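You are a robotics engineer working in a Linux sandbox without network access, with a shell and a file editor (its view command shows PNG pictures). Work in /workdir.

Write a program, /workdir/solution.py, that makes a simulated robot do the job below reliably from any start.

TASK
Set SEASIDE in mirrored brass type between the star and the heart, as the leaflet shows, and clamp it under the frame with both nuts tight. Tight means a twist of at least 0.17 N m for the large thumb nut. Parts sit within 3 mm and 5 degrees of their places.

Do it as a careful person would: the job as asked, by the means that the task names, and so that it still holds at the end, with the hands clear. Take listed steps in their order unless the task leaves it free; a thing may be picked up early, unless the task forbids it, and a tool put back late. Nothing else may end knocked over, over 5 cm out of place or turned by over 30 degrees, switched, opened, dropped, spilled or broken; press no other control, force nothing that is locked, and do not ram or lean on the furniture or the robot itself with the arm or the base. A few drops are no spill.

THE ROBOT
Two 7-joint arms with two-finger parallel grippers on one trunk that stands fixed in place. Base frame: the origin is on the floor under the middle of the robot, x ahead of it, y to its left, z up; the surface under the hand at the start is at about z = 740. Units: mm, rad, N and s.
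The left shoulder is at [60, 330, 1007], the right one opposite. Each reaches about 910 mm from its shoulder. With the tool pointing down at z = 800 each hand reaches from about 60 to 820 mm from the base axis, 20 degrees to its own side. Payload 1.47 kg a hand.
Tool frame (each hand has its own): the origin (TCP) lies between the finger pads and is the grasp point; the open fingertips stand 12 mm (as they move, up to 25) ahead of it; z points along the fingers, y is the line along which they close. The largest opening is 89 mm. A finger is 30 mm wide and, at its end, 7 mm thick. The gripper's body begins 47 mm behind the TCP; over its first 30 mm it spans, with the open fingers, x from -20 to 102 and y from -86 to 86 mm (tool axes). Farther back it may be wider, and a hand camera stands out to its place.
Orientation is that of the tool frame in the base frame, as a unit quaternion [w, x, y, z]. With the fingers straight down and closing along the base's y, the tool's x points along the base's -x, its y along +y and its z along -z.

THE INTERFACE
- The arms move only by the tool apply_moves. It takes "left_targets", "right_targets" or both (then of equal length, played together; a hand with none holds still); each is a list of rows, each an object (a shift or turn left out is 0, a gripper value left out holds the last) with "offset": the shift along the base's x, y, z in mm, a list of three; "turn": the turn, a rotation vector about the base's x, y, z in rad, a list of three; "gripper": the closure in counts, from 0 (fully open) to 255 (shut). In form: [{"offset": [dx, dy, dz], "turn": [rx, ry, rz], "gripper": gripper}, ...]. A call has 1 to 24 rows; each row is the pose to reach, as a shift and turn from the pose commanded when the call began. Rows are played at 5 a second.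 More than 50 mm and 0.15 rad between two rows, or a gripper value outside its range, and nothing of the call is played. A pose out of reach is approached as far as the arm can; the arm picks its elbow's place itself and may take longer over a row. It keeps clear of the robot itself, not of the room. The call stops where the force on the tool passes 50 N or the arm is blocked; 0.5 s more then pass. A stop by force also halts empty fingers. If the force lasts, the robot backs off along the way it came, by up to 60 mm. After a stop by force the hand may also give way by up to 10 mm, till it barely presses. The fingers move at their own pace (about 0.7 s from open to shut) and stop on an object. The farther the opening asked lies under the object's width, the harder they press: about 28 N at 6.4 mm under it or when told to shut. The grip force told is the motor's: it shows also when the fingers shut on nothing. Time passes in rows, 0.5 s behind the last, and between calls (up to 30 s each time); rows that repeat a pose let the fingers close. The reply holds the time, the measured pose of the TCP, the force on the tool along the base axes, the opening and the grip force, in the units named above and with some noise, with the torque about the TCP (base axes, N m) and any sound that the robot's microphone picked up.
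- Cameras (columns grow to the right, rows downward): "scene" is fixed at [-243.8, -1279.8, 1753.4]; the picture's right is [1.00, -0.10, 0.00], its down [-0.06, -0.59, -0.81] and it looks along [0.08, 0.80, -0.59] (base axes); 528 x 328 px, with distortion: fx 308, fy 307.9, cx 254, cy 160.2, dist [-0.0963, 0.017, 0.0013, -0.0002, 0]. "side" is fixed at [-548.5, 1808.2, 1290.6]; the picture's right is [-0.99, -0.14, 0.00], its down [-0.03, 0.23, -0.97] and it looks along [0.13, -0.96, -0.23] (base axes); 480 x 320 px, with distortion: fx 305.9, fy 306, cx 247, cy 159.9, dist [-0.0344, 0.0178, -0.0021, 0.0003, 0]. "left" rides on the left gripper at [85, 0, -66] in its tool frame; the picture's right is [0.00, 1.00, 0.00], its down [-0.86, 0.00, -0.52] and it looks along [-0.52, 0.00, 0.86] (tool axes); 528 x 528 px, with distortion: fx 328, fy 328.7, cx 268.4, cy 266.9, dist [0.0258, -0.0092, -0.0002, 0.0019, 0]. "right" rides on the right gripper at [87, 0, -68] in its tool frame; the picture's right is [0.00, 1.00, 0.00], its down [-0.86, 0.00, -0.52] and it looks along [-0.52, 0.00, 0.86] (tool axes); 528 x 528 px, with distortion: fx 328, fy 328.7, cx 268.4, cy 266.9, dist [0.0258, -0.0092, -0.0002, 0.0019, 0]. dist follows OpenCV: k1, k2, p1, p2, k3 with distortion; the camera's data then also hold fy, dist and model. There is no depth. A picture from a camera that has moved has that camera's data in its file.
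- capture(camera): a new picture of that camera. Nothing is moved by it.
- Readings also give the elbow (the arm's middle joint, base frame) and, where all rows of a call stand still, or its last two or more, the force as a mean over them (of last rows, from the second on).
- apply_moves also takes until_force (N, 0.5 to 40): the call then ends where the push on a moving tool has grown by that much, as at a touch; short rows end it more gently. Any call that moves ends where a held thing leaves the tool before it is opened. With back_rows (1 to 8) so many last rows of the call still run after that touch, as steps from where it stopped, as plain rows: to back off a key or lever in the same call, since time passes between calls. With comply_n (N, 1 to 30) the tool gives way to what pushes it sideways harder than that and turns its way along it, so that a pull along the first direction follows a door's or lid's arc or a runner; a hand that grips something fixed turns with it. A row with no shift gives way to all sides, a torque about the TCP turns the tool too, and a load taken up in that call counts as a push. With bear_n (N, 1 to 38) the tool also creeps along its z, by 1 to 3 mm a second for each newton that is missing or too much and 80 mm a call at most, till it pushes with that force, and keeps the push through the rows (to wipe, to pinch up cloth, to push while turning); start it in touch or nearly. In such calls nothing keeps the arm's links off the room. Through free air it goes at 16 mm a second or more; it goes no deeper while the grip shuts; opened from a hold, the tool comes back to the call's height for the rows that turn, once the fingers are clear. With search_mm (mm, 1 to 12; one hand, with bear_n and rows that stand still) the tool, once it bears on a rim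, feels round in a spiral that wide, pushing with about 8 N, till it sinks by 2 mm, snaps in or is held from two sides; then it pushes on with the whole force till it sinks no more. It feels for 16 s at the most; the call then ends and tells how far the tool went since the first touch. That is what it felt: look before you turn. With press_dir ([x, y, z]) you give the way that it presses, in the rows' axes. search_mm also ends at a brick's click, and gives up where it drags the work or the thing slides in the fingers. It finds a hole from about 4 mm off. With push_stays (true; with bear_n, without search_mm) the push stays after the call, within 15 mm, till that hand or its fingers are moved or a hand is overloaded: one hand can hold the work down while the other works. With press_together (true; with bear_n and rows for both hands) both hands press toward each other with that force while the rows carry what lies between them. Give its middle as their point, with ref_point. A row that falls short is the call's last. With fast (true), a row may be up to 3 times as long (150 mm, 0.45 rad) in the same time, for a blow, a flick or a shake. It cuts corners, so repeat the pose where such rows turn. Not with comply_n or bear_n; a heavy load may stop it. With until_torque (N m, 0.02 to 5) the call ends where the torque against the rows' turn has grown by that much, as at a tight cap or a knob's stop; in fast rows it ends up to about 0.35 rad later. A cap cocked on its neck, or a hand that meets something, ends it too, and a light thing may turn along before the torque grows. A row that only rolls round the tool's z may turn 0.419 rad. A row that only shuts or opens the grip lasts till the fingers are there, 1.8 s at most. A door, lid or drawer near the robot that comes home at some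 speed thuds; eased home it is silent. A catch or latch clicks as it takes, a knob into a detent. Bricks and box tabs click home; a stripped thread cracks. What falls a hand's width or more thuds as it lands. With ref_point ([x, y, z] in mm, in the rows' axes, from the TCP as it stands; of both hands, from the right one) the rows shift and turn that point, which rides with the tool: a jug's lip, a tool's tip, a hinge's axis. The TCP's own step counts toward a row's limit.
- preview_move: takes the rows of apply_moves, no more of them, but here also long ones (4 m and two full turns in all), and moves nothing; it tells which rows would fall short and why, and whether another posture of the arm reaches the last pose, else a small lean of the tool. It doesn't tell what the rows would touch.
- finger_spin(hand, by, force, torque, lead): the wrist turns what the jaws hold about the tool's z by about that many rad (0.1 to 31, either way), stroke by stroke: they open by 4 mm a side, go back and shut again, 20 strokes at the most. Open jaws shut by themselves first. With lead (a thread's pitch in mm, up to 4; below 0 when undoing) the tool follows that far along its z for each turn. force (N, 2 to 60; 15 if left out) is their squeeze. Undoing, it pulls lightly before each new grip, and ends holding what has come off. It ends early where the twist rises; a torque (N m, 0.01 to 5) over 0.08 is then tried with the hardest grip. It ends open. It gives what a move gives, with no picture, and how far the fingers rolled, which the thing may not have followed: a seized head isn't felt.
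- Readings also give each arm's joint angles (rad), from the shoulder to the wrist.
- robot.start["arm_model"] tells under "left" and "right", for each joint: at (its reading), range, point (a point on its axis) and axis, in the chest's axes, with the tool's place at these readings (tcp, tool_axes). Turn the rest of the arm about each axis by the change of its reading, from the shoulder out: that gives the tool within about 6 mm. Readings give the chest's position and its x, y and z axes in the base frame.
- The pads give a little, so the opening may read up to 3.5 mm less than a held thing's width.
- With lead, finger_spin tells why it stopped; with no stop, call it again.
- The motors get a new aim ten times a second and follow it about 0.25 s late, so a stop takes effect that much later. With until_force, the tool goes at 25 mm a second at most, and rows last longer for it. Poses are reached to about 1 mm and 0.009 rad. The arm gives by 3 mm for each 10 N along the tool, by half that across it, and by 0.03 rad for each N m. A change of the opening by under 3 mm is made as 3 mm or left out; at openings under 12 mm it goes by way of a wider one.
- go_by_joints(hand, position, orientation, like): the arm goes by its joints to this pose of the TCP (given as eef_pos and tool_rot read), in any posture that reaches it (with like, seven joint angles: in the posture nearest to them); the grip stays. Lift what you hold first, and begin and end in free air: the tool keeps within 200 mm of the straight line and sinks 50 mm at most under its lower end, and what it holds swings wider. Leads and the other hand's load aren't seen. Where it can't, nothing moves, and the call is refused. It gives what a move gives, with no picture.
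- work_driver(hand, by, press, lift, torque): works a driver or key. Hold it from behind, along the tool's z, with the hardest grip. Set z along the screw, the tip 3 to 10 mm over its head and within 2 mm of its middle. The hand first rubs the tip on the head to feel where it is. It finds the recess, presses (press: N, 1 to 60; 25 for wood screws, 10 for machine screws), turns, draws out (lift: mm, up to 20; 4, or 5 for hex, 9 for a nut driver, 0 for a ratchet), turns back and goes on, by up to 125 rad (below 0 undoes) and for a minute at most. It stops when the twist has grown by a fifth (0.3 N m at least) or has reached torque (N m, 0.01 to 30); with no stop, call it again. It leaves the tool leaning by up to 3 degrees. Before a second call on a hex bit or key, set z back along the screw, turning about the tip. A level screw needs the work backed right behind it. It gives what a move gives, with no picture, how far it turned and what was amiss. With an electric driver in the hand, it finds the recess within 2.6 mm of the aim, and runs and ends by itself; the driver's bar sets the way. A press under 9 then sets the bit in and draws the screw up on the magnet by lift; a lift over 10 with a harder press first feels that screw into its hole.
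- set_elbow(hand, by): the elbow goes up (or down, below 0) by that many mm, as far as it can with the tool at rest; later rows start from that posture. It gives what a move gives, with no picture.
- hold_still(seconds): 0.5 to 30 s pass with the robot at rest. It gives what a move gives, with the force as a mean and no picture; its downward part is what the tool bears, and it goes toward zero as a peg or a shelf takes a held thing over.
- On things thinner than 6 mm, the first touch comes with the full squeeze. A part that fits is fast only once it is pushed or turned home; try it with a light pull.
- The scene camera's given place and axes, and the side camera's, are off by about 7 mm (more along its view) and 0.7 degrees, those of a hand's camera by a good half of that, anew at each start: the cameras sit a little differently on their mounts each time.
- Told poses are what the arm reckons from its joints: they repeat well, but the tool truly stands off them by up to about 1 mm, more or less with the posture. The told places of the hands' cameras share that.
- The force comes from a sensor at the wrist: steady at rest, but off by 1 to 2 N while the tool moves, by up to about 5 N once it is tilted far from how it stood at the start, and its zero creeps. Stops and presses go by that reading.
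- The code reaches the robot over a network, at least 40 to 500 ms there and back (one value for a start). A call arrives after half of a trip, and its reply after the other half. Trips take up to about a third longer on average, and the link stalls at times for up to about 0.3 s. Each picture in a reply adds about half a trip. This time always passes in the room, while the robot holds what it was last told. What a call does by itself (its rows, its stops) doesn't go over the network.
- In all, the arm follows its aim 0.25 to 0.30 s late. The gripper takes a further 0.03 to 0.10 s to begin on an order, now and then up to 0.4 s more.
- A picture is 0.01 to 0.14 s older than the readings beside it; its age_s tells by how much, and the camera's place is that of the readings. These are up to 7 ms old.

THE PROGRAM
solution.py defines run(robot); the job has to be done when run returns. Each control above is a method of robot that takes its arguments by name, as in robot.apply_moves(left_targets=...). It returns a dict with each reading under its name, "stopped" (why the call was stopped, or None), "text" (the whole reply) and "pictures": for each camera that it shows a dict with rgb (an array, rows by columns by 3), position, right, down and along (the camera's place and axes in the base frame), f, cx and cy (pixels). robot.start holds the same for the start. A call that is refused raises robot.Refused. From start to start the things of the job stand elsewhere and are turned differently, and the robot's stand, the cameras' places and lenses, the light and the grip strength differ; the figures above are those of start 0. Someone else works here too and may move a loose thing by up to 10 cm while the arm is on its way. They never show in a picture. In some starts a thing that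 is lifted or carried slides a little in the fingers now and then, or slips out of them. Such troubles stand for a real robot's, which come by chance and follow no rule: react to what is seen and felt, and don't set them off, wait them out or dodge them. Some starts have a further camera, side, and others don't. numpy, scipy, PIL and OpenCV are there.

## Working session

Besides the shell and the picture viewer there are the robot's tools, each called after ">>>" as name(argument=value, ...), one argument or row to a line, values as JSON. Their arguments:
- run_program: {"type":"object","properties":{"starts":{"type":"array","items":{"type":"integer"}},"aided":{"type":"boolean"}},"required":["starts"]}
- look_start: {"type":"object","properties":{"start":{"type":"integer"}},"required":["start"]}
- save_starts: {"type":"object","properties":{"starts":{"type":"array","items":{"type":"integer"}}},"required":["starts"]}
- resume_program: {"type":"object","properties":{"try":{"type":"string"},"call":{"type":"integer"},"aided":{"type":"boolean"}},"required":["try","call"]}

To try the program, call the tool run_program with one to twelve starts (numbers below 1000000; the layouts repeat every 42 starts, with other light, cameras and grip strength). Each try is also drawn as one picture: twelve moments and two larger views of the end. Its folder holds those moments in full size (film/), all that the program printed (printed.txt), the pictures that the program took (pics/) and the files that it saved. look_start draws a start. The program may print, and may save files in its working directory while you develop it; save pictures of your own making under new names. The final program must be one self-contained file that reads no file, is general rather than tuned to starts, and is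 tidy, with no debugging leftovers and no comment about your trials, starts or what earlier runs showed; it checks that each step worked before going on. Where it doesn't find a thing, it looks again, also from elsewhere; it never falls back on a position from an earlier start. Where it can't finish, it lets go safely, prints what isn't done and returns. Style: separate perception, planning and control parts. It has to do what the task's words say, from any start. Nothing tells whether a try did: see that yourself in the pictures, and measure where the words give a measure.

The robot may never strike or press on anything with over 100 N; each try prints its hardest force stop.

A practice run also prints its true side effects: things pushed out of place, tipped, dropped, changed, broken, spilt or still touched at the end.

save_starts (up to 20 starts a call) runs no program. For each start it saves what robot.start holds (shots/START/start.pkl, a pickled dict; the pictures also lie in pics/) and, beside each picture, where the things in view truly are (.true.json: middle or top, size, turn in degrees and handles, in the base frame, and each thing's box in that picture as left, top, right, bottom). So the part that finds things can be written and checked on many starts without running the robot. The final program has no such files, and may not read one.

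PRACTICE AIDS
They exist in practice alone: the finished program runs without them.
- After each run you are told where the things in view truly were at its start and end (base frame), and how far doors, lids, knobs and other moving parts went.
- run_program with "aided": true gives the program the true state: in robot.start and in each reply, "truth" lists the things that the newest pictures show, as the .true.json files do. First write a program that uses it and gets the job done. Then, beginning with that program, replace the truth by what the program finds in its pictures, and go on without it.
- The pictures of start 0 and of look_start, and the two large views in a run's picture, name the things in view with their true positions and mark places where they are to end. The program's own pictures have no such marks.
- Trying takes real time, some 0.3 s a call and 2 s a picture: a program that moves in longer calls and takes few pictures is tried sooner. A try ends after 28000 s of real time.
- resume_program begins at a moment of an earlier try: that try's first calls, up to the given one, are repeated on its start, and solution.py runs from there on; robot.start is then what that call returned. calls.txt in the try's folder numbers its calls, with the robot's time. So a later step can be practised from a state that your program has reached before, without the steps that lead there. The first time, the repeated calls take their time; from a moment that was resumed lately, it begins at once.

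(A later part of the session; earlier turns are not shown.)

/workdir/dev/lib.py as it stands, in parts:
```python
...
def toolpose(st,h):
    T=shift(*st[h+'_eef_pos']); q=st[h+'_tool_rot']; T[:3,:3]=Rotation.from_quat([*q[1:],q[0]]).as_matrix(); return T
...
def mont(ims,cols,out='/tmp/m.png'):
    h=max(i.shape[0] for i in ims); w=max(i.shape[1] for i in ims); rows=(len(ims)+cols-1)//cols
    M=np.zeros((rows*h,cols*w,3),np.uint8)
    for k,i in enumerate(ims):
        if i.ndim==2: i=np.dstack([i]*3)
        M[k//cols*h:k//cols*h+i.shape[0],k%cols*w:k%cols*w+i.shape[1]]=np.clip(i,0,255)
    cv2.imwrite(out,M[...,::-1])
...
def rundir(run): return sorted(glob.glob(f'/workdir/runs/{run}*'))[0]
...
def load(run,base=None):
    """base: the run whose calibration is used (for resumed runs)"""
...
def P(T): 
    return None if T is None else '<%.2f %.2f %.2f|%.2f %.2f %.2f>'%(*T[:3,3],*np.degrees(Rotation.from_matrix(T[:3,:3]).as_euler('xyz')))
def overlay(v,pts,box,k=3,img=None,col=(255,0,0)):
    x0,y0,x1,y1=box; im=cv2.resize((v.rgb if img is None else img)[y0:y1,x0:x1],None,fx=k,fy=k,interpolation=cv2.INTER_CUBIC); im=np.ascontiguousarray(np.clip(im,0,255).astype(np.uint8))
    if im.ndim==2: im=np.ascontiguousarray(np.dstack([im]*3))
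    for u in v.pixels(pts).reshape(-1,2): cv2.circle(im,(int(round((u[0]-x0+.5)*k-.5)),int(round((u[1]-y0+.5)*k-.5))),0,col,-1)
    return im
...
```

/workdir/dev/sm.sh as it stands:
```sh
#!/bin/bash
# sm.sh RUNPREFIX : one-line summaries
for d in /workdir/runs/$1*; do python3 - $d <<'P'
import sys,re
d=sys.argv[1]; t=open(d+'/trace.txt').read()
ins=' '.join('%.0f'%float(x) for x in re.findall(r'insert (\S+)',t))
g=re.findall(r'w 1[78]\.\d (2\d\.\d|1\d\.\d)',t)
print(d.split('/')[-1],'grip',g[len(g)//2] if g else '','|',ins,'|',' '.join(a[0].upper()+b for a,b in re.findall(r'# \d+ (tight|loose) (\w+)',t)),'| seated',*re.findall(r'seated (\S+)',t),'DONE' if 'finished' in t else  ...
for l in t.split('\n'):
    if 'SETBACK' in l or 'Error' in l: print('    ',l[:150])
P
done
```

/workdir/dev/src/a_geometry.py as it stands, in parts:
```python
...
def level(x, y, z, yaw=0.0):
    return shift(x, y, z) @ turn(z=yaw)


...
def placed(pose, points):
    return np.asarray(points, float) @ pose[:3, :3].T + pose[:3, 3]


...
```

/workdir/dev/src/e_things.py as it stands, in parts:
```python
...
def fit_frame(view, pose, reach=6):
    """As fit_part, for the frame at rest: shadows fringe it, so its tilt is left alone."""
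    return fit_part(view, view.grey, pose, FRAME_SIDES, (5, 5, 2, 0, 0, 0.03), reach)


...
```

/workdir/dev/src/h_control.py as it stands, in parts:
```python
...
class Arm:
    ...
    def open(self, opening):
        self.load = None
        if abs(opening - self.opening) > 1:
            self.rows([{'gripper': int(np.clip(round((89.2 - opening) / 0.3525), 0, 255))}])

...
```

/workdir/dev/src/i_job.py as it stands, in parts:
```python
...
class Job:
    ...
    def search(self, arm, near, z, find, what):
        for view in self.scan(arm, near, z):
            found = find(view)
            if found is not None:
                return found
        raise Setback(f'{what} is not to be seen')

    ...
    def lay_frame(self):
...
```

>>> run_program(
  starts=[4,5,6,7,8,9,10,11],
  aided=true,
)

```text
start 4: the program ran to its end; ended at 529 s after 267 calls; force stops 0; side effects: none; picture: runs/020_start4/film.png
truly, at the start (base frame, mm): type holder middle [582.0, -25.0, 760.0], turned -34.0 degrees; star type middle [612.0, 168.0, 760.0], turned -90.0 degrees; letter s type middle [684.0, 228.0, 760.0], turned 90.0 degrees; letter e type middle [540.0, 348.0, 760.0], turned -82.0 degrees; letter a type middle [540.0, 168.0, 760.0], turned -90.0 degrees; letter s type middle [601.0, 276.0, 760.0], turned 91.0 degrees; letter i type middle [540.0, 288.0, 760.0], turned -96.0 degrees; letter d type middle [684.0, 288.0, 760.0], turned 90.0 degrees; letter e type middle [612.0, 228.0, 760.0], turned 180.0 degrees; heart type middle [540.0, 228.0, 760.0], turned -85.0 degrees; clamp frame middle [651.0, -368.0, 759.0], turned -98.0 degrees; large thumb nut middle [577.0, -303.0, 758.0], turned -4.0 degrees; large thumb nut middle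 [551.0, -364.0, 758.0], turned -98.0 degrees; type board middle [610.0, 270.0, 744.0], turned -90.0 degrees; letter t type middle [612.0, 348.0, 760.0], turned 85.0 degrees; letter f type middle [684.0, 168.0, 760.0], turned -90.0 degrees
truly, at the end (base frame, mm): type holder middle [394.0, -55.0, 760.0], turned -83.0 degrees; star type middle [404.0, -138.0, 766.0], turned -83.0 degrees; letter s type middle [401.0, -118.0, 766.0], turned 97.0 degrees; letter e type middle [387.0, 8.0, 766.0], turned -83.0 degrees; letter a type middle [397.0, -76.0, 766.0], turned -84.0 degrees; letter s type middle [394.0, -55.0, 766.0], turned 97.0 degrees; letter i type middle [392.0, -34.0, 766.0], turned -83.0 degrees; letter d type middle [390.0, -13.0, 766.0], turned -83.0 degrees; letter e type middle [399.0, -97.0, 766.0], turned -83.0 degrees; clamp frame middle [651.0, -368.0, 759.0], turned -98.0 degrees; large thumb nut middle [577.0, -303.0, 758.0], turned -4.0 degrees; large thumb nut middle [551.0, -364.0, 758.0], turned -98.0 degrees; clamp board middle [597.0, -360.0, 748.0], turned -98.0 degrees; eyelet tin middle [515.0, -575.0, 755.0], turned -84.0 degrees; title stamp leaflet middle [877.0, -46.0, 873.0], turned -89.0 degrees; letter t type middle [612.0, 348.0, 760.0], turned 85.0 degrees
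truly, parts that move: brown carton left bottom flap turns from 90 (shut) to 0 (open) degrees: 0 at the start, 0 to 0 on the way, 0 at the end
the {self.side} hand missed its grip')
<run_path>.Setback: the right hand missed its grip

start 5: the program ran to its end; ended at 783 s after 391 calls; force stops 0; side effects: none; picture: runs/020_start5/film.png
truly, at the start (base frame, mm): type holder middle [605.0, -29.0, 760.0], turned -176.0 degrees; star type middle [662.0, 168.0, 760.0], turned -90.0 degrees; letter s type middle [734.0, 228.0, 760.0], turned 90.0 degrees; letter e type middle [590.0, 348.0, 760.0], turned -82.0 degrees; letter a type middle [571.0, 162.0, 760.0], turned 58.0 degrees; letter s type middle [662.0, 288.0, 760.0], turned 0.0 degrees; letter i type middle [590.0, 288.0, 760.0], turned -96.0 degrees; letter d type middle [734.0, 288.0, 760.0], turned 90.0 degrees; letter e type middle [657.0, 218.0, 760.0], turned -71.0 degrees; heart type middle [590.0, 228.0, 760.0], turned -85.0 degrees; clamp frame middle [722.0, -320.0, 759.0], turned -89.0 degrees; large thumb nut middle [622.0, -251.0, 758.0], turned -89.0 degrees; large thumb nut middle [602.0, -318.0, 758.0], turned -125.0 degrees; type board middle [660.0, 270.0, 744.0], turned -90.0 degrees; letter t type middle [662.0, 348.0, 760.0], turned 85.0 degrees; letter f type middle [734.0, 168.0, 760.0], turned -90.0 degrees
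truly, at the end (base frame, mm): type holder middle [398.0, -33.0, 760.0], turned -98.0 degrees; star type middle [386.0, -116.0, 766.0], turned -98.0 degrees; letter s type middle [398.0, -33.0, 766.0], turned 82.0 degrees; letter e type middle [407.0, 29.0, 766.0], turned -98.0 degrees; letter a type middle [395.0, -54.0, 766.0], turned -98.0 degrees; letter s type middle [389.0, -95.0, 766.0], turned 82.0 degrees; letter i type middle [401.0, -12.0, 766.0], turned -98.0 degrees; letter d type middle [404.0, 9.0, 766.0], turned -98.0 degrees; letter e type middle [392.0, -75.0, 766.0], turned -98.0 degrees; heart type middle [410.0, 50.0, 766.0], turned -98.0 degrees; clamp frame middle [398.0, -32.0, 763.0], turned -98.0 degrees; red tape gun middle [449.0, -677.0, 769.0], turned 0.0 degrees; eyelet tin middle [565.0, -575.0, 755.0], turned -84.0 degrees; letter t type middle [662.0, 348.0, 760.0], turned 85.0 degrees; clamp board middle [667.0, -320.0, 748.0], turned -89.0 degrees; brown carton left bottom flap middle [338.0, -850.0, 750.0], turned to 0.0 degrees (shut 90.0, open 0.0)
truly, parts that move: brown carton left bottom flap turns from 90 (shut) to 0 (open) degrees: 0 at the start, 0 to 0 on the way, 0 at the end

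start 6: the program ran to its end; ended at 806 s after 431 calls; force stops 0; side effects: none; picture: runs/020_start6/film.png
truly, at the start (base frame, mm): type holder middle [708.0, -34.0, 760.0], turned -27.0 degrees; star type middle [712.0, 168.0, 760.0], turned -90.0 degrees; letter s type middle [788.0, 242.0, 760.0], turned 1.0 degrees; letter e type middle [640.0, 348.0, 760.0], turned -82.0 degrees; letter a type middle [640.0, 168.0, 760.0], turned -90.0 degrees; letter s type middle [712.0, 288.0, 760.0], turned 0.0 degrees; letter i type middle [640.0, 288.0, 760.0], turned -96.0 degrees; letter d type middle [784.0, 288.0, 760.0], turned 90.0 degrees; letter e type middle [725.0, 237.0, 760.0], turned 74.0 degrees; heart type middle [640.0, 228.0, 760.0], turned -85.0 degrees; clamp frame middle [749.0, -367.0, 759.0], turned -89.0 degrees; large thumb nut middle [648.0, -298.0, 758.0], turned -89.0 degrees; large thumb nut middle [645.0, -345.0, 758.0], turned -1.0 degrees; type board middle [710.0, 270.0, 744.0], turned -90.0 degrees; letter t type middle [712.0, 348.0, 760.0], turned 85.0 degrees
truly, at the end (base frame, mm): type holder middle [400.0, -55.0, 760.0], turned -85.0 degrees; star type middle [407.0, -139.0, 766.0], turned -85.0 degrees; letter s type middle [405.0, -117.0, 766.0], turned 95.0 degrees; letter e type middle [395.0, 8.0, 766.0], turned -85.0 degrees; letter a type middle [402.0, -75.0, 766.0], turned -85.0 degrees; letter s type middle [400.0, -54.0, 766.0], turned -85.0 degrees; letter i type middle [398.0, -34.0, 766.0], turned -85.0 degrees; letter d type middle [397.0, -13.0, 766.0], turned -85.0 degrees; letter e type middle [403.0, -97.0, 766.0], turned -85.0 degrees; heart type middle [393.0, 29.0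, 766.0], turned -85.0 degrees; clamp frame middle [400.0, -54.0, 763.0], turned -85.0 degrees; large thumb nut middle [409.0, -166.0, 777.0], turned -113.0 degrees; large thumb nut middle [391.0, 57.0, 777.0], turned -25.0 degrees; red tape gun middle [499.0, -678.0, 769.0], turned 0.0 degrees; eyelet tin middle [615.0, -575.0, 755.0], turned -84.0 degrees; clamp board middle [694.0, -368.0, 748.0], turned -89.0 degrees

start 7: the program ran to its end; ended at 827 s after 426 calls; force stops 0; side effects: none; picture: runs/020_start7/film.png
truly, at the start (base frame, mm): type holder middle [664.0, -27.0, 760.0], turned 50.0 degrees; star type middle [662.0, 168.0, 760.0], turned -90.0 degrees; letter s type middle [734.0, 228.0, 760.0], turned 90.0 degrees; letter e type middle [590.0, 348.0, 760.0], turned -82.0 degrees; letter a type middle [590.0, 168.0, 760.0], turned -90.0 degrees; letter s type middle [662.0, 288.0, 760.0], turned 0.0 degrees; letter i type middle [590.0, 288.0, 760.0], turned -96.0 degrees; letter d type middle [734.0, 288.0, 760.0], turned 90.0 degrees; letter e type middle [681.0, 224.0, 760.0], turned -176.0 degrees; heart type middle [602.0, 243.0, 760.0], turned 39.0 degrees; clamp frame middle [708.0, -384.0, 759.0], turned -96.0 degrees; large thumb nut middle [616.0, -304.0, 758.0], turned -96.0 degrees; large thumb nut middle [608.0, -383.0, 758.0], turned -96.0 degrees; type board middle [660.0, 270.0, 744.0], turned -90.0 degrees; letter t type middle [662.0, 348.0, 760.0], turned 85.0 degrees; clamp board middle [654.0, -378.0, 748.0], turned -96.0 degrees
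truly, at the end (base frame, mm): type holder middle [400.0, -63.0, 760.0], turned 86.0 degrees; star type middle [406.0, 21.0, 766.0], turned 86.0 degrees; letter s type middle [400.0, -63.0, 766.0], turned 86.0 degrees; letter e type middle [403.0, -21.0, 766.0], turned 86.0 degrees; letter a type middle [401.0, -43.0, 766.0], turned 86.0 degrees; letter s type middle [404.0, 0.0, 766.0], turned 86.0 degrees; letter i type middle [398.0, -84.0, 766.0], turned -94.0 degrees; letter d type middle [397.0, -106.0, 766.0], turned 86.0 degrees; letter e type middle [396.0, -126.0, 766.0], turned 86.0 degrees; heart type middle [394.0, -148.0, 766.0], turned 86.0 degrees; clamp frame middle [400.0, -63.0, 763.0], turned -94.0 degrees; large thumb nut middle [407.0, 48.0, 777.0], turned -120.0 degrees; large thumb nut middle [392.0, -175.0, 777.0], turned -119.0 degrees; red tape gun middle [449.0, -678.0, 769.0], turned 0.0 degrees; eyelet tin middle [565.0, -575.0, 755.0], turned -84.0 degrees; clamp board middle [654.0, -378.0, 748.0], turned -96.0 degrees

start 8: the program ran to its end; ended at 570 s after 345 calls; force stops 0; side effects: none; picture: runs/020_start8/film.png
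truly, at the start (base frame, mm): type holder middle [740.0, 73.0, 760.0], turned 49.0 degrees; star type middle [712.0, 268.0, 760.0], turned -90.0 degrees; letter s type middle [784.0, 328.0, 760.0], turned 90.0 degrees; letter e type middle [640.0, 448.0, 760.0], turned -82.0 degrees; letter a type middle [640.0, 268.0, 760.0], turned -90.0 degrees; letter s type middle [712.0, 388.0, 760.0], turned 0.0 degrees; letter i type middle [640.0, 388.0, 760.0], turned -96.0 degrees; letter d type middle [784.0, 388.0, 760.0], turned 90.0 degrees; letter e type middle [712.0, 328.0, 760.0], turned -180.0 degrees; heart type middle [656.0, 331.0, 760.0], turned 114.0 degrees; clamp frame middle [749.0, -270.0, 759.0], turned -84.0 degrees; large thumb nut middle [663.0, -225.0, 758.0], turned 57.0 degrees; large thumb nut middle [650.0, -290.0, 758.0], turned -84.0 degrees
truly, at the end (base frame, mm): type holder middle [404.0, 40.0, 760.0], turned 86.0 degrees; star type middle [712.0, 268.0, 760.0], turned -90.0 degrees; letter s type middle [819.0, 369.0, 760.0], turned 93.0 degrees; letter e type middle [407.0, 82.0, 766.0], turned 86.0 degrees; letter a type middle [406.0, 61.0, 766.0], turned 86.0 degrees; letter s type middle [404.0, 40.0, 766.0], turned 86.0 degrees; letter i type middle [403.0, 19.0, 766.0], turned -94.0 degrees; letter d type middle [401.0, -1.0, 766.0], turned 86.0 degrees; letter e type middle [399.0, -22.0, 766.0], turned 86.0 degrees; heart type middle [398.0, -44.0, 766.0], turned 86.0 degrees; clamp frame middle [749.0, -270.0, 759.0], turned -84.0 degrees; large thumb nut middle [663.0, -225.0, 758.0], turned 57.0 degrees; large thumb nut middle [650.0, -290.0, 758.0], turned -84.0 degrees; red tape gun middle [499.0, -577.0, 769.0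], turned 0.0 degrees; clamp board middle [694.0, -276.0, 748.0], turned -84.0 degrees; eyelet tin middle [615.0, -475.0, 755.0], turned -84.0 degrees
truly, parts that move: brown carton left bottom flap turns from 90 (shut) to 0 (open) degrees: 0 at the start, 0 to 0 on the way, 0 at the end; brown carton left wall turns from 90 (shut) to 0 (open) degrees: 2 at the start, 2 to 2 on the way, 2 at the end
ise Setback(f'{what} is not to be seen')
<run_path>.Setback: the S type is not to be seen

start 9: the program ran to its end; ended at 825 s after 419 calls; force stops 0; side effects: none; picture: runs/020_start9/film.png
truly, at the start (base frame, mm): type holder middle [663.0, 8.0, 760.0], turned 133.0 degrees; star type middle [662.0, 218.0, 760.0], turned -90.0 degrees; letter s type middle [734.0, 278.0, 760.0], turned 90.0 degrees; letter e type middle [590.0, 398.0, 760.0], turned -82.0 degrees; letter a type middle [590.0, 218.0, 760.0], turned -90.0 degrees; letter s type middle [662.0, 338.0, 760.0], turned 0.0 degrees; letter i type middle [602.0, 323.0, 760.0], turned -176.0 degrees; letter d type middle [724.0, 335.0, 760.0], turned -145.0 degrees; letter e type middle [662.0, 278.0, 760.0], turned 180.0 degrees; heart type middle [590.0, 278.0, 760.0], turned -85.0 degrees; clamp frame middle [692.0, -273.0, 759.0], turned -90.0 degrees; large thumb nut middle [592.0, -203.0, 758.0], turned -90.0 degrees; large thumb nut middle [592.0, -283.0, 758.0], turned -90.0 degrees; clamp board middle [637.0, -273.0, 748.0], turned -90.0 degrees
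truly, at the end (base frame, mm): type holder middle [397.0, 15.0, 760.0], turned 93.0 degrees; star type middle [392.0, 99.0, 766.0], turned 93.0 degrees; letter s type middle [397.0, 15.0, 766.0], turned 93.0 degrees; letter e type middle [394.0, 58.0, 766.0], turned 93.0 degrees; letter a type middle [396.0, 36.0, 766.0], turned 93.0 degrees; letter s type middle [393.0, 78.0, 766.0], turned -87.0 degrees; letter i type middle [398.0, -6.0, 766.0], turned -87.0 degrees; letter d type middle [400.0, -27.0, 766.0], turned 93.0 degrees; letter e type middle [401.0, -48.0, 766.0], turned 93.0 degrees; heart type middle [402.0, -68.0, 766.0], turned 93.0 degrees; clamp frame middle [397.0, 14.0, 763.0], turned -86.0 degrees; large thumb nut middle [390.0, 127.0, 777.0], turned -114.0 degrees; large thumb nut middle [404.0, -96.0, 777.0], turned -114.0 degrees; red tape gun middle [449.0, -628.0, 769.0], turned 0.0 degrees; eyelet tin middle [565.0, -525.0, 755.0], turned -84.0 degrees; letter t type middle [662.0, 398.0, 760.0], turned 85.0 degrees
truly, parts that move: brown carton left bottom flap turns from 90 (shut) to 0 (open) degrees: 0 at the start, 0 to 0 on the way, 0 at the end

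start 10: the program ran to its end; ended at 801 s after 408 calls; force stops 0; side effects: none; picture: runs/020_start10/film.png
truly, at the start (base frame, mm): type holder middle [557.0, -39.0, 760.0], turned -77.0 degrees; star type middle [593.0, 184.0, 760.0], turned 85.0 degrees; letter s type middle [684.0, 228.0, 760.0], turned 90.0 degrees; letter e type middle [540.0, 348.0, 760.0], turned -82.0 degrees; letter a type middle [540.0, 168.0, 760.0], turned -90.0 degrees; letter s type middle [612.0, 288.0, 760.0], turned 0.0 degrees; letter i type middle [540.0, 288.0, 760.0], turned -96.0 degrees; letter d type middle [677.0, 304.0, 760.0], turned 135.0 degrees; letter e type middle [612.0, 228.0, 760.0], turned -180.0 degrees; heart type middle [540.0, 228.0, 760.0], turned -85.0 degrees; clamp frame middle [665.0, -330.0, 759.0], turned -90.0 degrees; large thumb nut middle [547.0, -257.0, 758.0], turned -53.0 degrees; large thumb nut middle [565.0, -340.0, 758.0], turned -90.0 degrees; clamp board middle [610.0, -330.0, 748.0], turned -90.0 degrees; type board middle [610.0, 270.0, 744.0], turned -90.0 degrees; letter t type middle [612.0, 348.0, 760.0], turned 85.0 degrees
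truly, at the end (base frame, mm): type holder middle [392.0, -35.0, 760.0], turned -90.0 degrees; star type middle [392.0, -120.0, 766.0], turned -90.0 degrees; letter s type middle [393.0, -35.0, 766.0], turned 90.0 degrees; letter e type middle [393.0, 28.0, 766.0], turned -90.0 degrees; letter a type middle [393.0, -56.0, 766.0], turned -90.0 degrees; letter s type middle [392.0, -98.0, 766.0], turned -89.0 degrees; letter i type middle [393.0, -14.0, 766.0], turned -90.0 degrees; letter d type middle [393.0, 7.0, 766.0], turned -90.0 degrees; letter e type middle [392.0, -77.0, 766.0], turned -90.0 degrees; heart type middle [393.0, 49.0, 766.0], turned -90.0 degrees; clamp frame middle [392.0, -35.0, 763.0], turned -90.0 degrees; large thumb nut middle [392.0, -147.0, 777.0], turned -79.0 degrees; large thumb nut middle [393.0, 77.0, 777.0], turned -116.0 degrees; eyelet tin middle [515.0, -575.0, 755.0], turned -84.0 degrees; red tape gun middle [399.0, -678.0, 769.0], turned 0.0 degrees; letter t type middle [612.0, 348.0, 760.0], turned 85.0 degrees

start 11: the program ran to its end; ended at 460 s after 302 calls; force stops 0; side effects: none; picture: runs/020_start11/film.png
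truly, at the start (base frame, mm): type holder middle [606.0, -118.0, 760.0], turned 29.0 degrees; star type middle [630.0, 115.0, 760.0], turned -82.0 degrees; letter s type middle [704.0, 172.0, 760.0], turned 76.0 degrees; letter e type middle [540.0, 298.0, 760.0], turned -82.0 degrees; letter a type middle [540.0, 118.0, 760.0], turned -90.0 degrees; letter s type middle [631.0, 244.0, 760.0], turned 110.0 degrees; letter i type middle [540.0, 238.0, 760.0], turned -96.0 degrees; letter d type middle [684.0, 238.0, 760.0], turned 90.0 degrees; letter e type middle [612.0, 178.0, 760.0], turned -180.0 degrees; heart type middle [540.0, 178.0, 760.0], turned -85.0 degrees; clamp frame middle [647.0, -374.0, 759.0], turned -90.0 degrees; large thumb nut middle [548.0, -303.0, 758.0], turned -90.0 degrees; large thumb nut middle [557.0, -377.0, 758.0], turned -138.0 degrees; clamp board middle [592.0, -373.0, 748.0], turned -90.0 degrees
truly, at the end (base frame, mm): type holder middle [399.0, -83.0, 760.0], turned 84.0 degrees; star type middle [408.0, 1.0, 766.0], turned 84.0 degrees; letter e type middle [404.0, -41.0, 766.0], turned 84.0 degrees; letter a type middle [401.0, -62.0, 766.0], turned 84.0 degrees; letter s type middle [406.0, -20.0, 766.0], turned 84.0 degrees; clamp frame middle [647.0, -374.0, 759.0], turned -90.0 degrees; large thumb nut middle [548.0, -303.0, 758.0], turned -90.0 degrees; large thumb nut middle [557.0, -377.0, 758.0], turned -138.0 degrees; clamp board middle [592.0, -373.0, 748.0], turned -90.0 degrees; title stamp leaflet middle [863.0, -58.0, 873.0], turned -89.0 degrees; eyelet tin middle [515.0, -625.0, 755.0], turned -84.0 degrees; letter t type middle [612.0, 298.0, 760.0], turned 85.0 degrees; type board middle [610.0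, 220.0, 744.0], turned -90.0 degrees
the {self.side} hand missed its grip')
<run_path>.Setback: the right hand missed its grip
```

```bash
cd /workdir/dev && ./sm.sh 020 | grep -v Traceback
```

```text
020_start10 grip 27.5 | -0 0 1 -0 1 0 1 3 1 20 0 7 | T7 T7 T0 | seated 0.50 0.50 0.25 DONE
     # 95 SETBACK set_type [3] a part slipped out of the left hand
020_start11 grip 28.5 | -0 -0 -0 3 0 5 2 -0 -0 |  | seated 
     # 106 SETBACK set_type [3] the left hand fell short: out of reach
     # 174 SETBACK set_type [7] a part slipped out of the left hand
     # 243 SETBACK lay_frame [] the right hand missed its grip
     # 262 SETBACK lay_frame [] the right hand missed its grip
     # 281 SETBACK lay_frame [] the right hand missed its grip
     # 300 SETBACK lay_frame [] the right hand missed its grip
020_start4 grip 28.1 | -0 5 5 0 -0 0 -0 -0 5 |  | seated 
     # 208 SETBACK lay_frame [] the right hand missed its grip
     # 227 SETBACK lay_frame [] the right hand missed its grip
     # 246 SETBACK lay_frame [] the right hand missed its grip
     # 265 SETBACK lay_frame [] the right hand missed its grip
020_start5 grip 23.1 | 5 0 0 -0 3 0 0 1 0 20 20 -0 7 | T7 T7 T0 | seated 0.25 -1.00 0.75 DONE
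020_start6 grip 28.3 | 0 0 0 0 1 0 3 -0 -0 21 0 -0 | T7 T7 T0 | seated 0.25 0.25 0.00 DONE
     # 44 SETBACK set_type [0] the left hand missed its grip
     # 106 SETBACK set_type [2] a part slipped out of the left hand
020_start7 grip 28.0 | 1 1 0 -0 0 -0 -0 0 -0 20 -0 0 | T7 T7 T0 | seated 0.00 0.75 -0.50 DONE
     # 207 SETBACK lay_frame [] the right hand missed its grip
     # 223 SETBACK lay_frame [] the right hand missed its grip
     # 239 SETBACK lay_frame [] the right hand missed its grip
020_start8 grip 27.4 | 0 0 0 0 -0 0 -0 |  | seated 
     # 186 SETBACK set_type [7] the left hand missed its grip
     # 241 SETBACK set_type [7] the S type is not to be seen
     # 293 SETBACK set_type [7] the S type is not to be seen
     # 345 SETBACK set_type [7] the S type is not to be seen
020_start9 grip 27.8 | 0 1 -0 0 1 1 0 1 0 19 6 0 | T7 T7 T0 | seated -0.25 0.50 0.00 DONE
     # 47 SETBACK set_type [0] the left hand missed its grip
```

```bash
cd /workdir/dev && sed -n '/snapshot lay_frame/,/SETBACK/p' /workdir/runs/020_start4/trace.txt | cut -c1-170| head -16; echo; sed -n '/snapshot lay_frame/,/snapshot put_nut/p' /workdir/runs/020_start6/trace.txt | cut -c1-220| tail -24; grep -h -A3 -E "insert (19|2[01]|[67])\." /workdir/runs/020*/trace.txt | grep -E "insert|felt"; grep -B4 "fell short" /workdir/runs/020_start11/trace.txt | cut -c1-250
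```

```text
# 194 snapshot lay_frame
. 195 go_by_joints l  415.4 [349.9, 479.7, 1000.2] F [0.0, 0.3, -0.2] w 30.0 0.0  
# 195 plan <651.8 -368.7 756.9|0.0 0.0 -98.2> <-15.0 0.0 16.9|180.0 0.0 180.0> 60 3.33
. 196 go_by_joints r  417.9 [654.1, -353.9, 899.9] F [-0.4, 0.1, 0.0] w 71.7 0.0  
. 197 apply_moves r  419.3 [654.1, -354.2, 899.8] F [-0.6, -0.1, 0.0] w 60.3 0.1  
# 199 frame <655.4 -354.9 769.9|0.0 0.0 81.9> 0.62 1
# 199 plan <655.4 -354.9 769.9|0.0 0.0 -98.1> <-15.0 0.0 16.9|180.0 0.0 180.0> 60 1.22
. 200 go_by_joints r  422.6 [657.3, -340.3, 899.8] F [0.0, 0.2, -0.2] w 60.3 0.0  
# 202 frame <659.3 -339.3 782.4|0.0 0.0 81.8> 0.75 1
# 202 plan <659.3 -339.3 782.4|0.0 0.0 -98.2> <-15.0 0.0 16.9|180.0 0.0 180.0> 60 1.32
. 203 go_by_joints r  426.1 [661.0, -324.3, 899.7] F [-0.4, 0.0, 0.0] w 60.3 0.0  
# 205 frame <660.2 -336.7 783.4|0.0 0.0 81.8> 0.76 1
# 205 plan <660.2 -336.7 783.4|0.0 0.0 -98.2> <-15.0 0.0 16.9|180.0 0.0 180.0> 60 0.66
. 206 apply_moves r  429.6 [662.0, -321.3, 857.4] F [-0.8, 0.1, 0.2] w 60.3 0.0  
. 207 apply_moves r {'until_force': 5} 433.1 [661.8, -321.7, 799.5] F [-0.4, 0.0, 0.3] w 60.3 0.0  
. 208 apply_moves r  434.9 [661.9, -321.7, 799.8] F [-0.4, 0.1, 0.2] w 0.0 17.1  

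. 257 apply_moves r  475.4 [748.7, -350.1, 772.1] F [-0.3, 0.0, -0.3] w 44.0 28.0  
. 258 apply_moves r  476.6 [748.7, -350.2, 807.4] F [0.0, -0.1, -1.5] w 44.0 27.7  
T 260 clamp frame(749.0, -367.0, 794.0) y-89.0 t0
# 260 held frame <1.2 -0.1 0.8|-0.0 0.4 -0.1> 0.98 1
. 261 apply_moves r  483.0 [397.6, -36.6, 805.8] F [0.2, -0.2, -1.6] w 44.0 27.5  
T 263 clamp frame(399.0, -53.0, 793.0) y-84.0 t0
# 263 held frame <2.3 -0.0 -0.0|-0.0 0.0 0.0> 0.93 0
# 263 row 7:-0.7,0.8 6:0.1,0.5 5:0.3,1.3 4:0.8,1.4 3:1.7,1.4 2:1.6,1.7 1:2.3,1.7 0:2.2,2.0
# 263 off <0.3 -0.9 29.3|-0.0 0.3 0.7>
. 264 apply_moves r  486.4 [398.8, -35.5, 799.8] F [0.0, -0.2, -1.5] w 44.0 27.9  
T 266 clamp frame(400.0, -52.0, 787.0) y-85.0 t1
# 266 held frame <1.5 0.0 0.0|-0.0 -0.0 0.0> 0.93 0
# 266 row 7:-2.5,0.0 6:-1.8,-0.5 5:-1.6,0.1 4:-1.1,-0.0 3:-0.4,-0.2 2:-0.4,-0.1 1:0.4,-0.3 0:0.3,-0.1
# 266 off <0.9 0.1 23.4|-0.1 -0.3 0.2>
. 267 apply_moves r  489.5 [398.7, -34.4, 800.6] F [0.1, -0.3, -1.5] w 44.0 27.5  
. 268 apply_moves r {'until_force': 3.5999999999999996} 491.1 [399.1, -34.0, 796.9] F [-0.1, 0.3, -0.2] w 43.6 27.6 row 4: TOUCH 
# 268 insert 20.58 <0.7 0.7 -20.6|0.1 -0.1 -0.2>
. 269 apply_moves r {'bear_n': 6, 'search_mm': 3} 496.8 [399.0, -37.3, 777.2] F [-0.6, -0.8, 0.8] w 43.6 28.1 row 3: it sank and bears again, or is held from two sides ['the right tool went since the first touch: [-0.6, 
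# 269 felt <-2.4 0.3 -0.9|0.2 -0.5 -0.1>
. 270 apply_moves r  498.0 [399.2, -37.0, 777.2] F [0.2, -0.2, -0.2] w 60.0 0.1  
T 272 clamp frame(401.0, -54.0, 763.0) y-85.0 t0
# 272 ends [[-112.41 0.10 0.52] [111.58 0.84 -1.09]] 0.97
. 273 apply_moves r  501.3 [398.8, -36.6, 857.7] F [0.3, -0.2, -0.7] w 60.0 0.0  
# 273 snapshot put_nut -1
# 244 insert 20.33 <0.1 0.0 -20.3|-0.1 0.0 -0.2>
# 245 felt <-2.6 -0.6 -0.2|0.2 -0.1 -0.2>
# 281 insert 6.65 <0.5 0.0 -6.7|0.0 0.2 0.0>
# 282 felt <-0.6 -6.4 0.5|-0.3 0.2 0.5>
# 211 insert 19.90 <0.8 0.4 -19.9|-0.1 0.0 -0.2>
# 212 felt <-1.6 -0.9 -8.1|-0.1 -3.9 0.0>
# 227 insert 19.70 <0.7 0.7 -19.7|-0.0 0.1 -0.1>
# 228 felt <-2.9 -0.6 -0.8|-0.0 -2.0 0.1>
# 264 insert 6.85 <0.3 0.0 -6.9|0.1 -0.1 -0.1>
# 265 felt <-0.4 0.2 -0.2|0.3 0.0 -0.1>
# 268 insert 20.58 <0.7 0.7 -20.6|0.1 -0.1 -0.2>
# 269 felt <-2.4 0.3 -0.9|0.2 -0.5 -0.1>
# 263 insert 19.71 <0.2 0.1 -19.7|-0.1 0.2 -0.1>
# 264 felt <-1.7 0.1 -0.8|0.1 0.0 -0.1>
# 255 insert 19.10 <-0.0 -0.2 -19.1|-0.1 -0.1 0.0>
# 256 felt <-2.7 -0.7 0.3|-0.0 0.3 -0.1>
# 274 insert 6.25 <-0.3 0.3 -6.3|-0.0 0.0 -0.2>
# 275 felt <-2.4 -3.7 0.6|0.1 0.9 -0.6>
. 104 apply_moves l {'bear_n': 8, 'search_mm': 3} 186.6 [397.5, -95.8, 790.5] F [-5.0, -8.5, 6.4] w 17.9 28.3  ['the left tool went since the first touch: [-0.8, 2.4, -0.4]']
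# 104 felt <-2.0 0.7 -2.7|0.6 1.9 -0.1>
. 105 apply_moves l  188.1 [397.4, -95.8, 790.5] F [-0.1, 0.3, -0.1] w 30.0 0.1  
. 106 apply_moves l  189.4 [401.2, -86.2, 850.7] F [-0.2, 0.3, -0.2] w 30.0 0.1  
# 106 SETBACK set_type [3] the left hand fell short: out of reach
```

```bash
cd /workdir/dev && cat > /tmp/b.py <<'E'
from lib import *
L={e['n']:e for e in pickle.load(open(rundir('020_start11')+'/log.pkl','rb'))}
for n in (102,103,104,105,106,107): print(n,L[n]['reply']['left_joint angles'],P(toolpose(L[n]['reply'],'left')),L[n]['reply']['stopped'])
print(L[104]['reply']['text'][-300:]); print(np.array(L[0]['reply']['arm_model']['left']['range']).T)
ims=[]
for run,n,F in (('020_start4',199,level(651.8,-368.7,756.9,radians(-98.2))),('020_start11',None,None),('020_start7',None,None)):
    V=load(run)
    if n is None:
        import re
        tr=open(rundir(run)+'/trace.txt').read(); m=re.search(r'snapshot lay_frame.*?plan <(\S+) (\S+) (\S+)\|0.0 0.0 (\S+)>.*?# (\d+) frame',tr,re.S); n=int(m[5]); F=level(*map(float,m.groups()[:3]),radians(float(m[4])))
    v=V[n]; f,s,e=fit_frame(v,F); print(P(F),P(f),s,[t for t in v.truth if t['name']=='clamp frame'])
    ims.append(overlay(v,placed(f,e.points),(150,0,390,420),2))
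mont(ims,3)
E
./py /tmp/b.py
```

```text
102 [0.646, 0.44, 0.281, 1.911, -0.162, 0.81, -0.663] <397.80 -98.30 823.90|-179.91 -0.08 -96.00> None
103 [0.653, 0.501, 0.267, 1.925, -0.188, 0.735, -0.646] <398.30 -98.10 790.80|-179.91 -0.24 -96.00> stopped in row 11 (left hand): the force on the tool changed by as much as was asked; the commanded pose now lies on the row's line, as far along as the tool got
104 [0.625, 0.485, 0.288, 1.967, -0.183, 0.684, -0.654] <397.50 -95.80 790.50|-179.41 -1.92 -95.92> None
105 [0.625, 0.483, 0.286, 1.967, -0.183, 0.684, -0.653] <397.40 -95.80 790.50|-179.41 -1.92 -95.92> None
106 [0.592, 0.37, 0.314, 1.936, -0.14, 0.845, -0.696] <401.20 -86.20 850.70|-179.79 -0.96 -95.92> None
107 [0.592, 0.37, 0.314, 1.936, -0.14, 0.845, -0.696] <401.20 -86.30 850.90|-179.79 -0.96 -95.92> None
424, 0.0, 1.229, -2.716]
right_elbow: [-27.1, -284.9, 1287.8]
left joints allow a turn about the tool's z of: [2.967, -4.538]
the left tool went since the first touch: [-0.8, 2.4, -0.4]
chest position: [-0.2, -0.2, 1007.1]
chest axes: [[1.0, 0.0, 0.0002], [0.0, 1.0, 0.0002], [-0.0002, -0.0002, 1.0]]
[[-3.05 -2.02 -3.05 -0.05 -3.05 -1.66 -3.05]
 [ 3.05  2.06  3.05  3.16  3.05  3.11  3.05]]
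<651.80 -368.70 756.90|0.00 0.00 -98.20> <655.48 -354.80 770.05|0.00 0.00 -98.14> 0.6088235294117647 [{'name': 'clamp frame', 'centre': [651.0, -368.0, 759.0], 'size': [250.0, 44.0, 6.0], 'yaw': -98.0, 'tilt': 0, 'foot_top_z': [756.0, 762.0]}]
<648.70 -373.50 756.30|0.00 0.00 -90.40> <649.79 -359.49 769.54|0.00 0.00 -90.36> 0.6473988439306358 [{'name': 'clamp frame', 'centre': [647.0, -374.0, 759.0], 'size': [250.0, 44.0, 6.0], 'yaw': -90.0, 'tilt': 0, 'foot_top_z': [756.0, 762.0]}]
<707.20 -384.90 754.60|0.00 0.00 -96.10> <710.96 -370.33 768.17|0.00 0.00 -96.04> 0.7097701149425287 [{'name': 'clamp frame', 'centre': [708.0, -384.0, 759.0], 'size': [250.0, 44.0, 6.0], 'yaw': -96.0, 'tilt': 0, 'foot_top_z': [756.0, 762.0]}]
```

View /tmp/m.png

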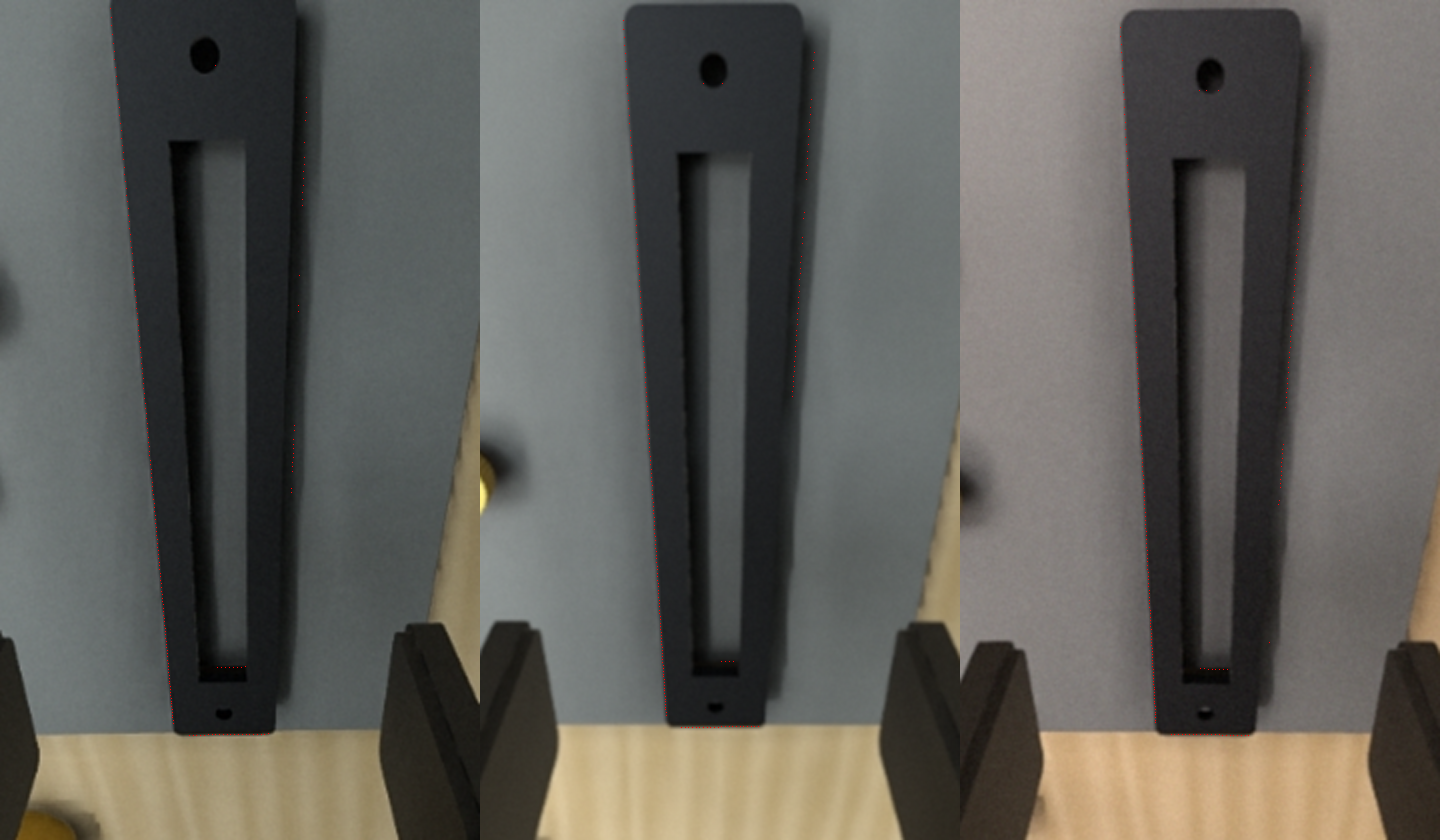

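```bash
cd /workdir/dev && cat > /tmp/b.py <<'E'
from lib import *
import re
for d in sorted(glob.glob('/workdir/runs/0[12][790]_*')):
    if 'trace.txt' not in ' '.join(glob.glob(d+'/*')): continue
    ls=[l for l in open(d+'/trace.txt') if l[0]=='.']
    for i,l in enumerate(ls):
        if 'search_mm' in l:
            pos=lambda l: np.array(eval(re.search(r'\[[^\]]*\]',l)[0]))
            j=next((j for j in range(i+1,min(i+4,len(ls))) if pos(ls[j])[2]>pos(l)[2]+15),None)
            t=[float(re.search(r'(\d+\.\d) \[',x)[1]) for x in ls[i-1:i+1]]
            print(d[-11:],l.split()[1],l.split()[3],'%.0fs'%(t[1]-t[0]),'went',pos(l)-pos(ls[i-1]),'F',re.search(r'F (\[[^\]]*\])',l)[1],'after',None if j is None else pos(ls[j])-[*pos(l)[:2],857],re.search(r'\d (row.*?)?\s*\[\'',l)[1])
E
./py /tmp/b.py | cut -c1-170
```

```text
/017_start3 98 l 3s went [-1.1  1.  -5.5] F [-0.4, 0.2, 0.9] after [ 0.1 -0.9  0.3] row 3: it sank and bears again, or is held from two sides
/017_start3 161 l 18s went [-1.8  1.4 -5.1] F [1.2, -3.5, 5.3] after [-1.   4.1 -5.9] None
/017_start3 196 l 7s went [-0.8  1.  -4.4] F [-0.1, -0.4, 0.1] after [-0.5  0.7 -0.1] row 3: it sank and bears again, or is held from two sides
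/017_start4 67 l 4s went [-0.6  0.7 -5.4] F [-0.2, 0.6, 0.4] after [-0.1 -0.3 -0.7] row 3: it sank and bears again, or is held from two sides
/017_start4 85 l 18s went [ 0.4 -4.1  0. ] F [1.8, -0.8, 6.0] after [-2.3  1.9 -5.1] None
/019_start3 136 l 7s went [-1.3  0.8 -3.9] F [0.1, -0.2, 0.8] after [-0.2  0.4  0.1] row 3: it sank and bears again, or is held from two sides
/019_start4 170 l 18s went [-1.9  1.1 -4.7] F [-5.1, 0.3, 8.1] after [ 2.8  4.1 -4.7] None
/019_start5 229 l 12s went [-1.9  1.5 -4.9] F [-1.0, -0.2, 0.6] after [ 1.  -0.2  0.3] row 3: it sank and bears again, or is held from two sides
020_start10 202 l 17s went [-7.1 -0.5 -0.5] F [0.3, 0.8, 7.3] after [-1.4  1.2 -5.2] None
020_start10 245 r 7s went [ -0.6  -2.7 -20.1] F [-0.2, 0.2, 1.6] after [-0.1 -0.1  0.2] row 3: it sank and bears again, or is held from two sides
020_start10 282 r 18s went [-6.4 -1.1 -7.2] F [-0.3, -0.4, 8.6] after [-2.4 -1.  -5.2] None
020_start11 104 l 17s went [-0.8  2.3 -0.3] F [-5.0, -8.5, 6.4] after [ 3.7  9.6 -6.3] None
020_start11 144 l 3s went [-0.8  0.9 -5.3] F [0.3, -0.3, 1.1] after [-0.1  0.5 -0.1] row 3: it sank and bears again, or is held from two sides
/020_start4 67 l 9s went [-3.8  0.1 -5.2] F [-5.1, 0.7, 3.0] after [2.6 0.  0.1] row 3: it sank and bears again, or is held from two sides
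/020_start4 86 l 18s went [-3.7  1.4 -4.4] F [-0.9, -7.3, -0.8] after [ 0.8  4.6 -1. ] None
/020_start4 189 l 9s went [-0.9  0.9 -4.7] F [-0.4, 0.5, 0.4] after [-0.3  0.5 -0.2] row 3: it sank and bears again, or is held from two sides
/020_start5 50 l 18s went [-2.1 -0.7 -5.7] F [1.4, 5.1, 6.7] after [-2.5 -2.  -3.1] None
/020_start5 212 r 6s went [ -1.6  -2.2 -11.8] F [-0.6, -0.3, 1.7] after [ -0.5  -0.1 -50.3] row 3: it sank and bears again, or is held from two sides
/020_start5 228 r 8s went [ -1.8  -3.3 -18.9] F [-0.2, -0.1, 1.6] after [ 0.2 -0.2  0.4] row 3: it sank and bears again, or is held from two sides
/020_start5 265 r 3s went [ 0.2 -0.7 -6.7] F [-0.7, 0.1, 0.2] after [-0.3  0.   0.3] row 3: it sank and bears again, or is held from two sides
/020_start6 269 r 6s went [ -0.1  -3.3 -19.7] F [-0.6, -0.8, 0.8] after [-0.2  0.7  0.7] row 3: it sank and bears again, or is held from two sides
/020_start7 264 r 6s went [ -0.2  -1.9 -18.9] F [-0.4, 0.4, 0.6] after [ 0.2  0.2 -0.3] row 3: it sank and bears again, or is held from two sides
/020_start9 256 r 19s went [ -0.3  -2.7 -19.4] F [-3.4, -3.6, 10.8] after [-1.3 -0.2 -5.5] None
/020_start9 275 r 18s went [-4.  -2.1 -6.9] F [0.0, 0.7, 3.3] after [-1.7 -0.5 -2.6] None
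```

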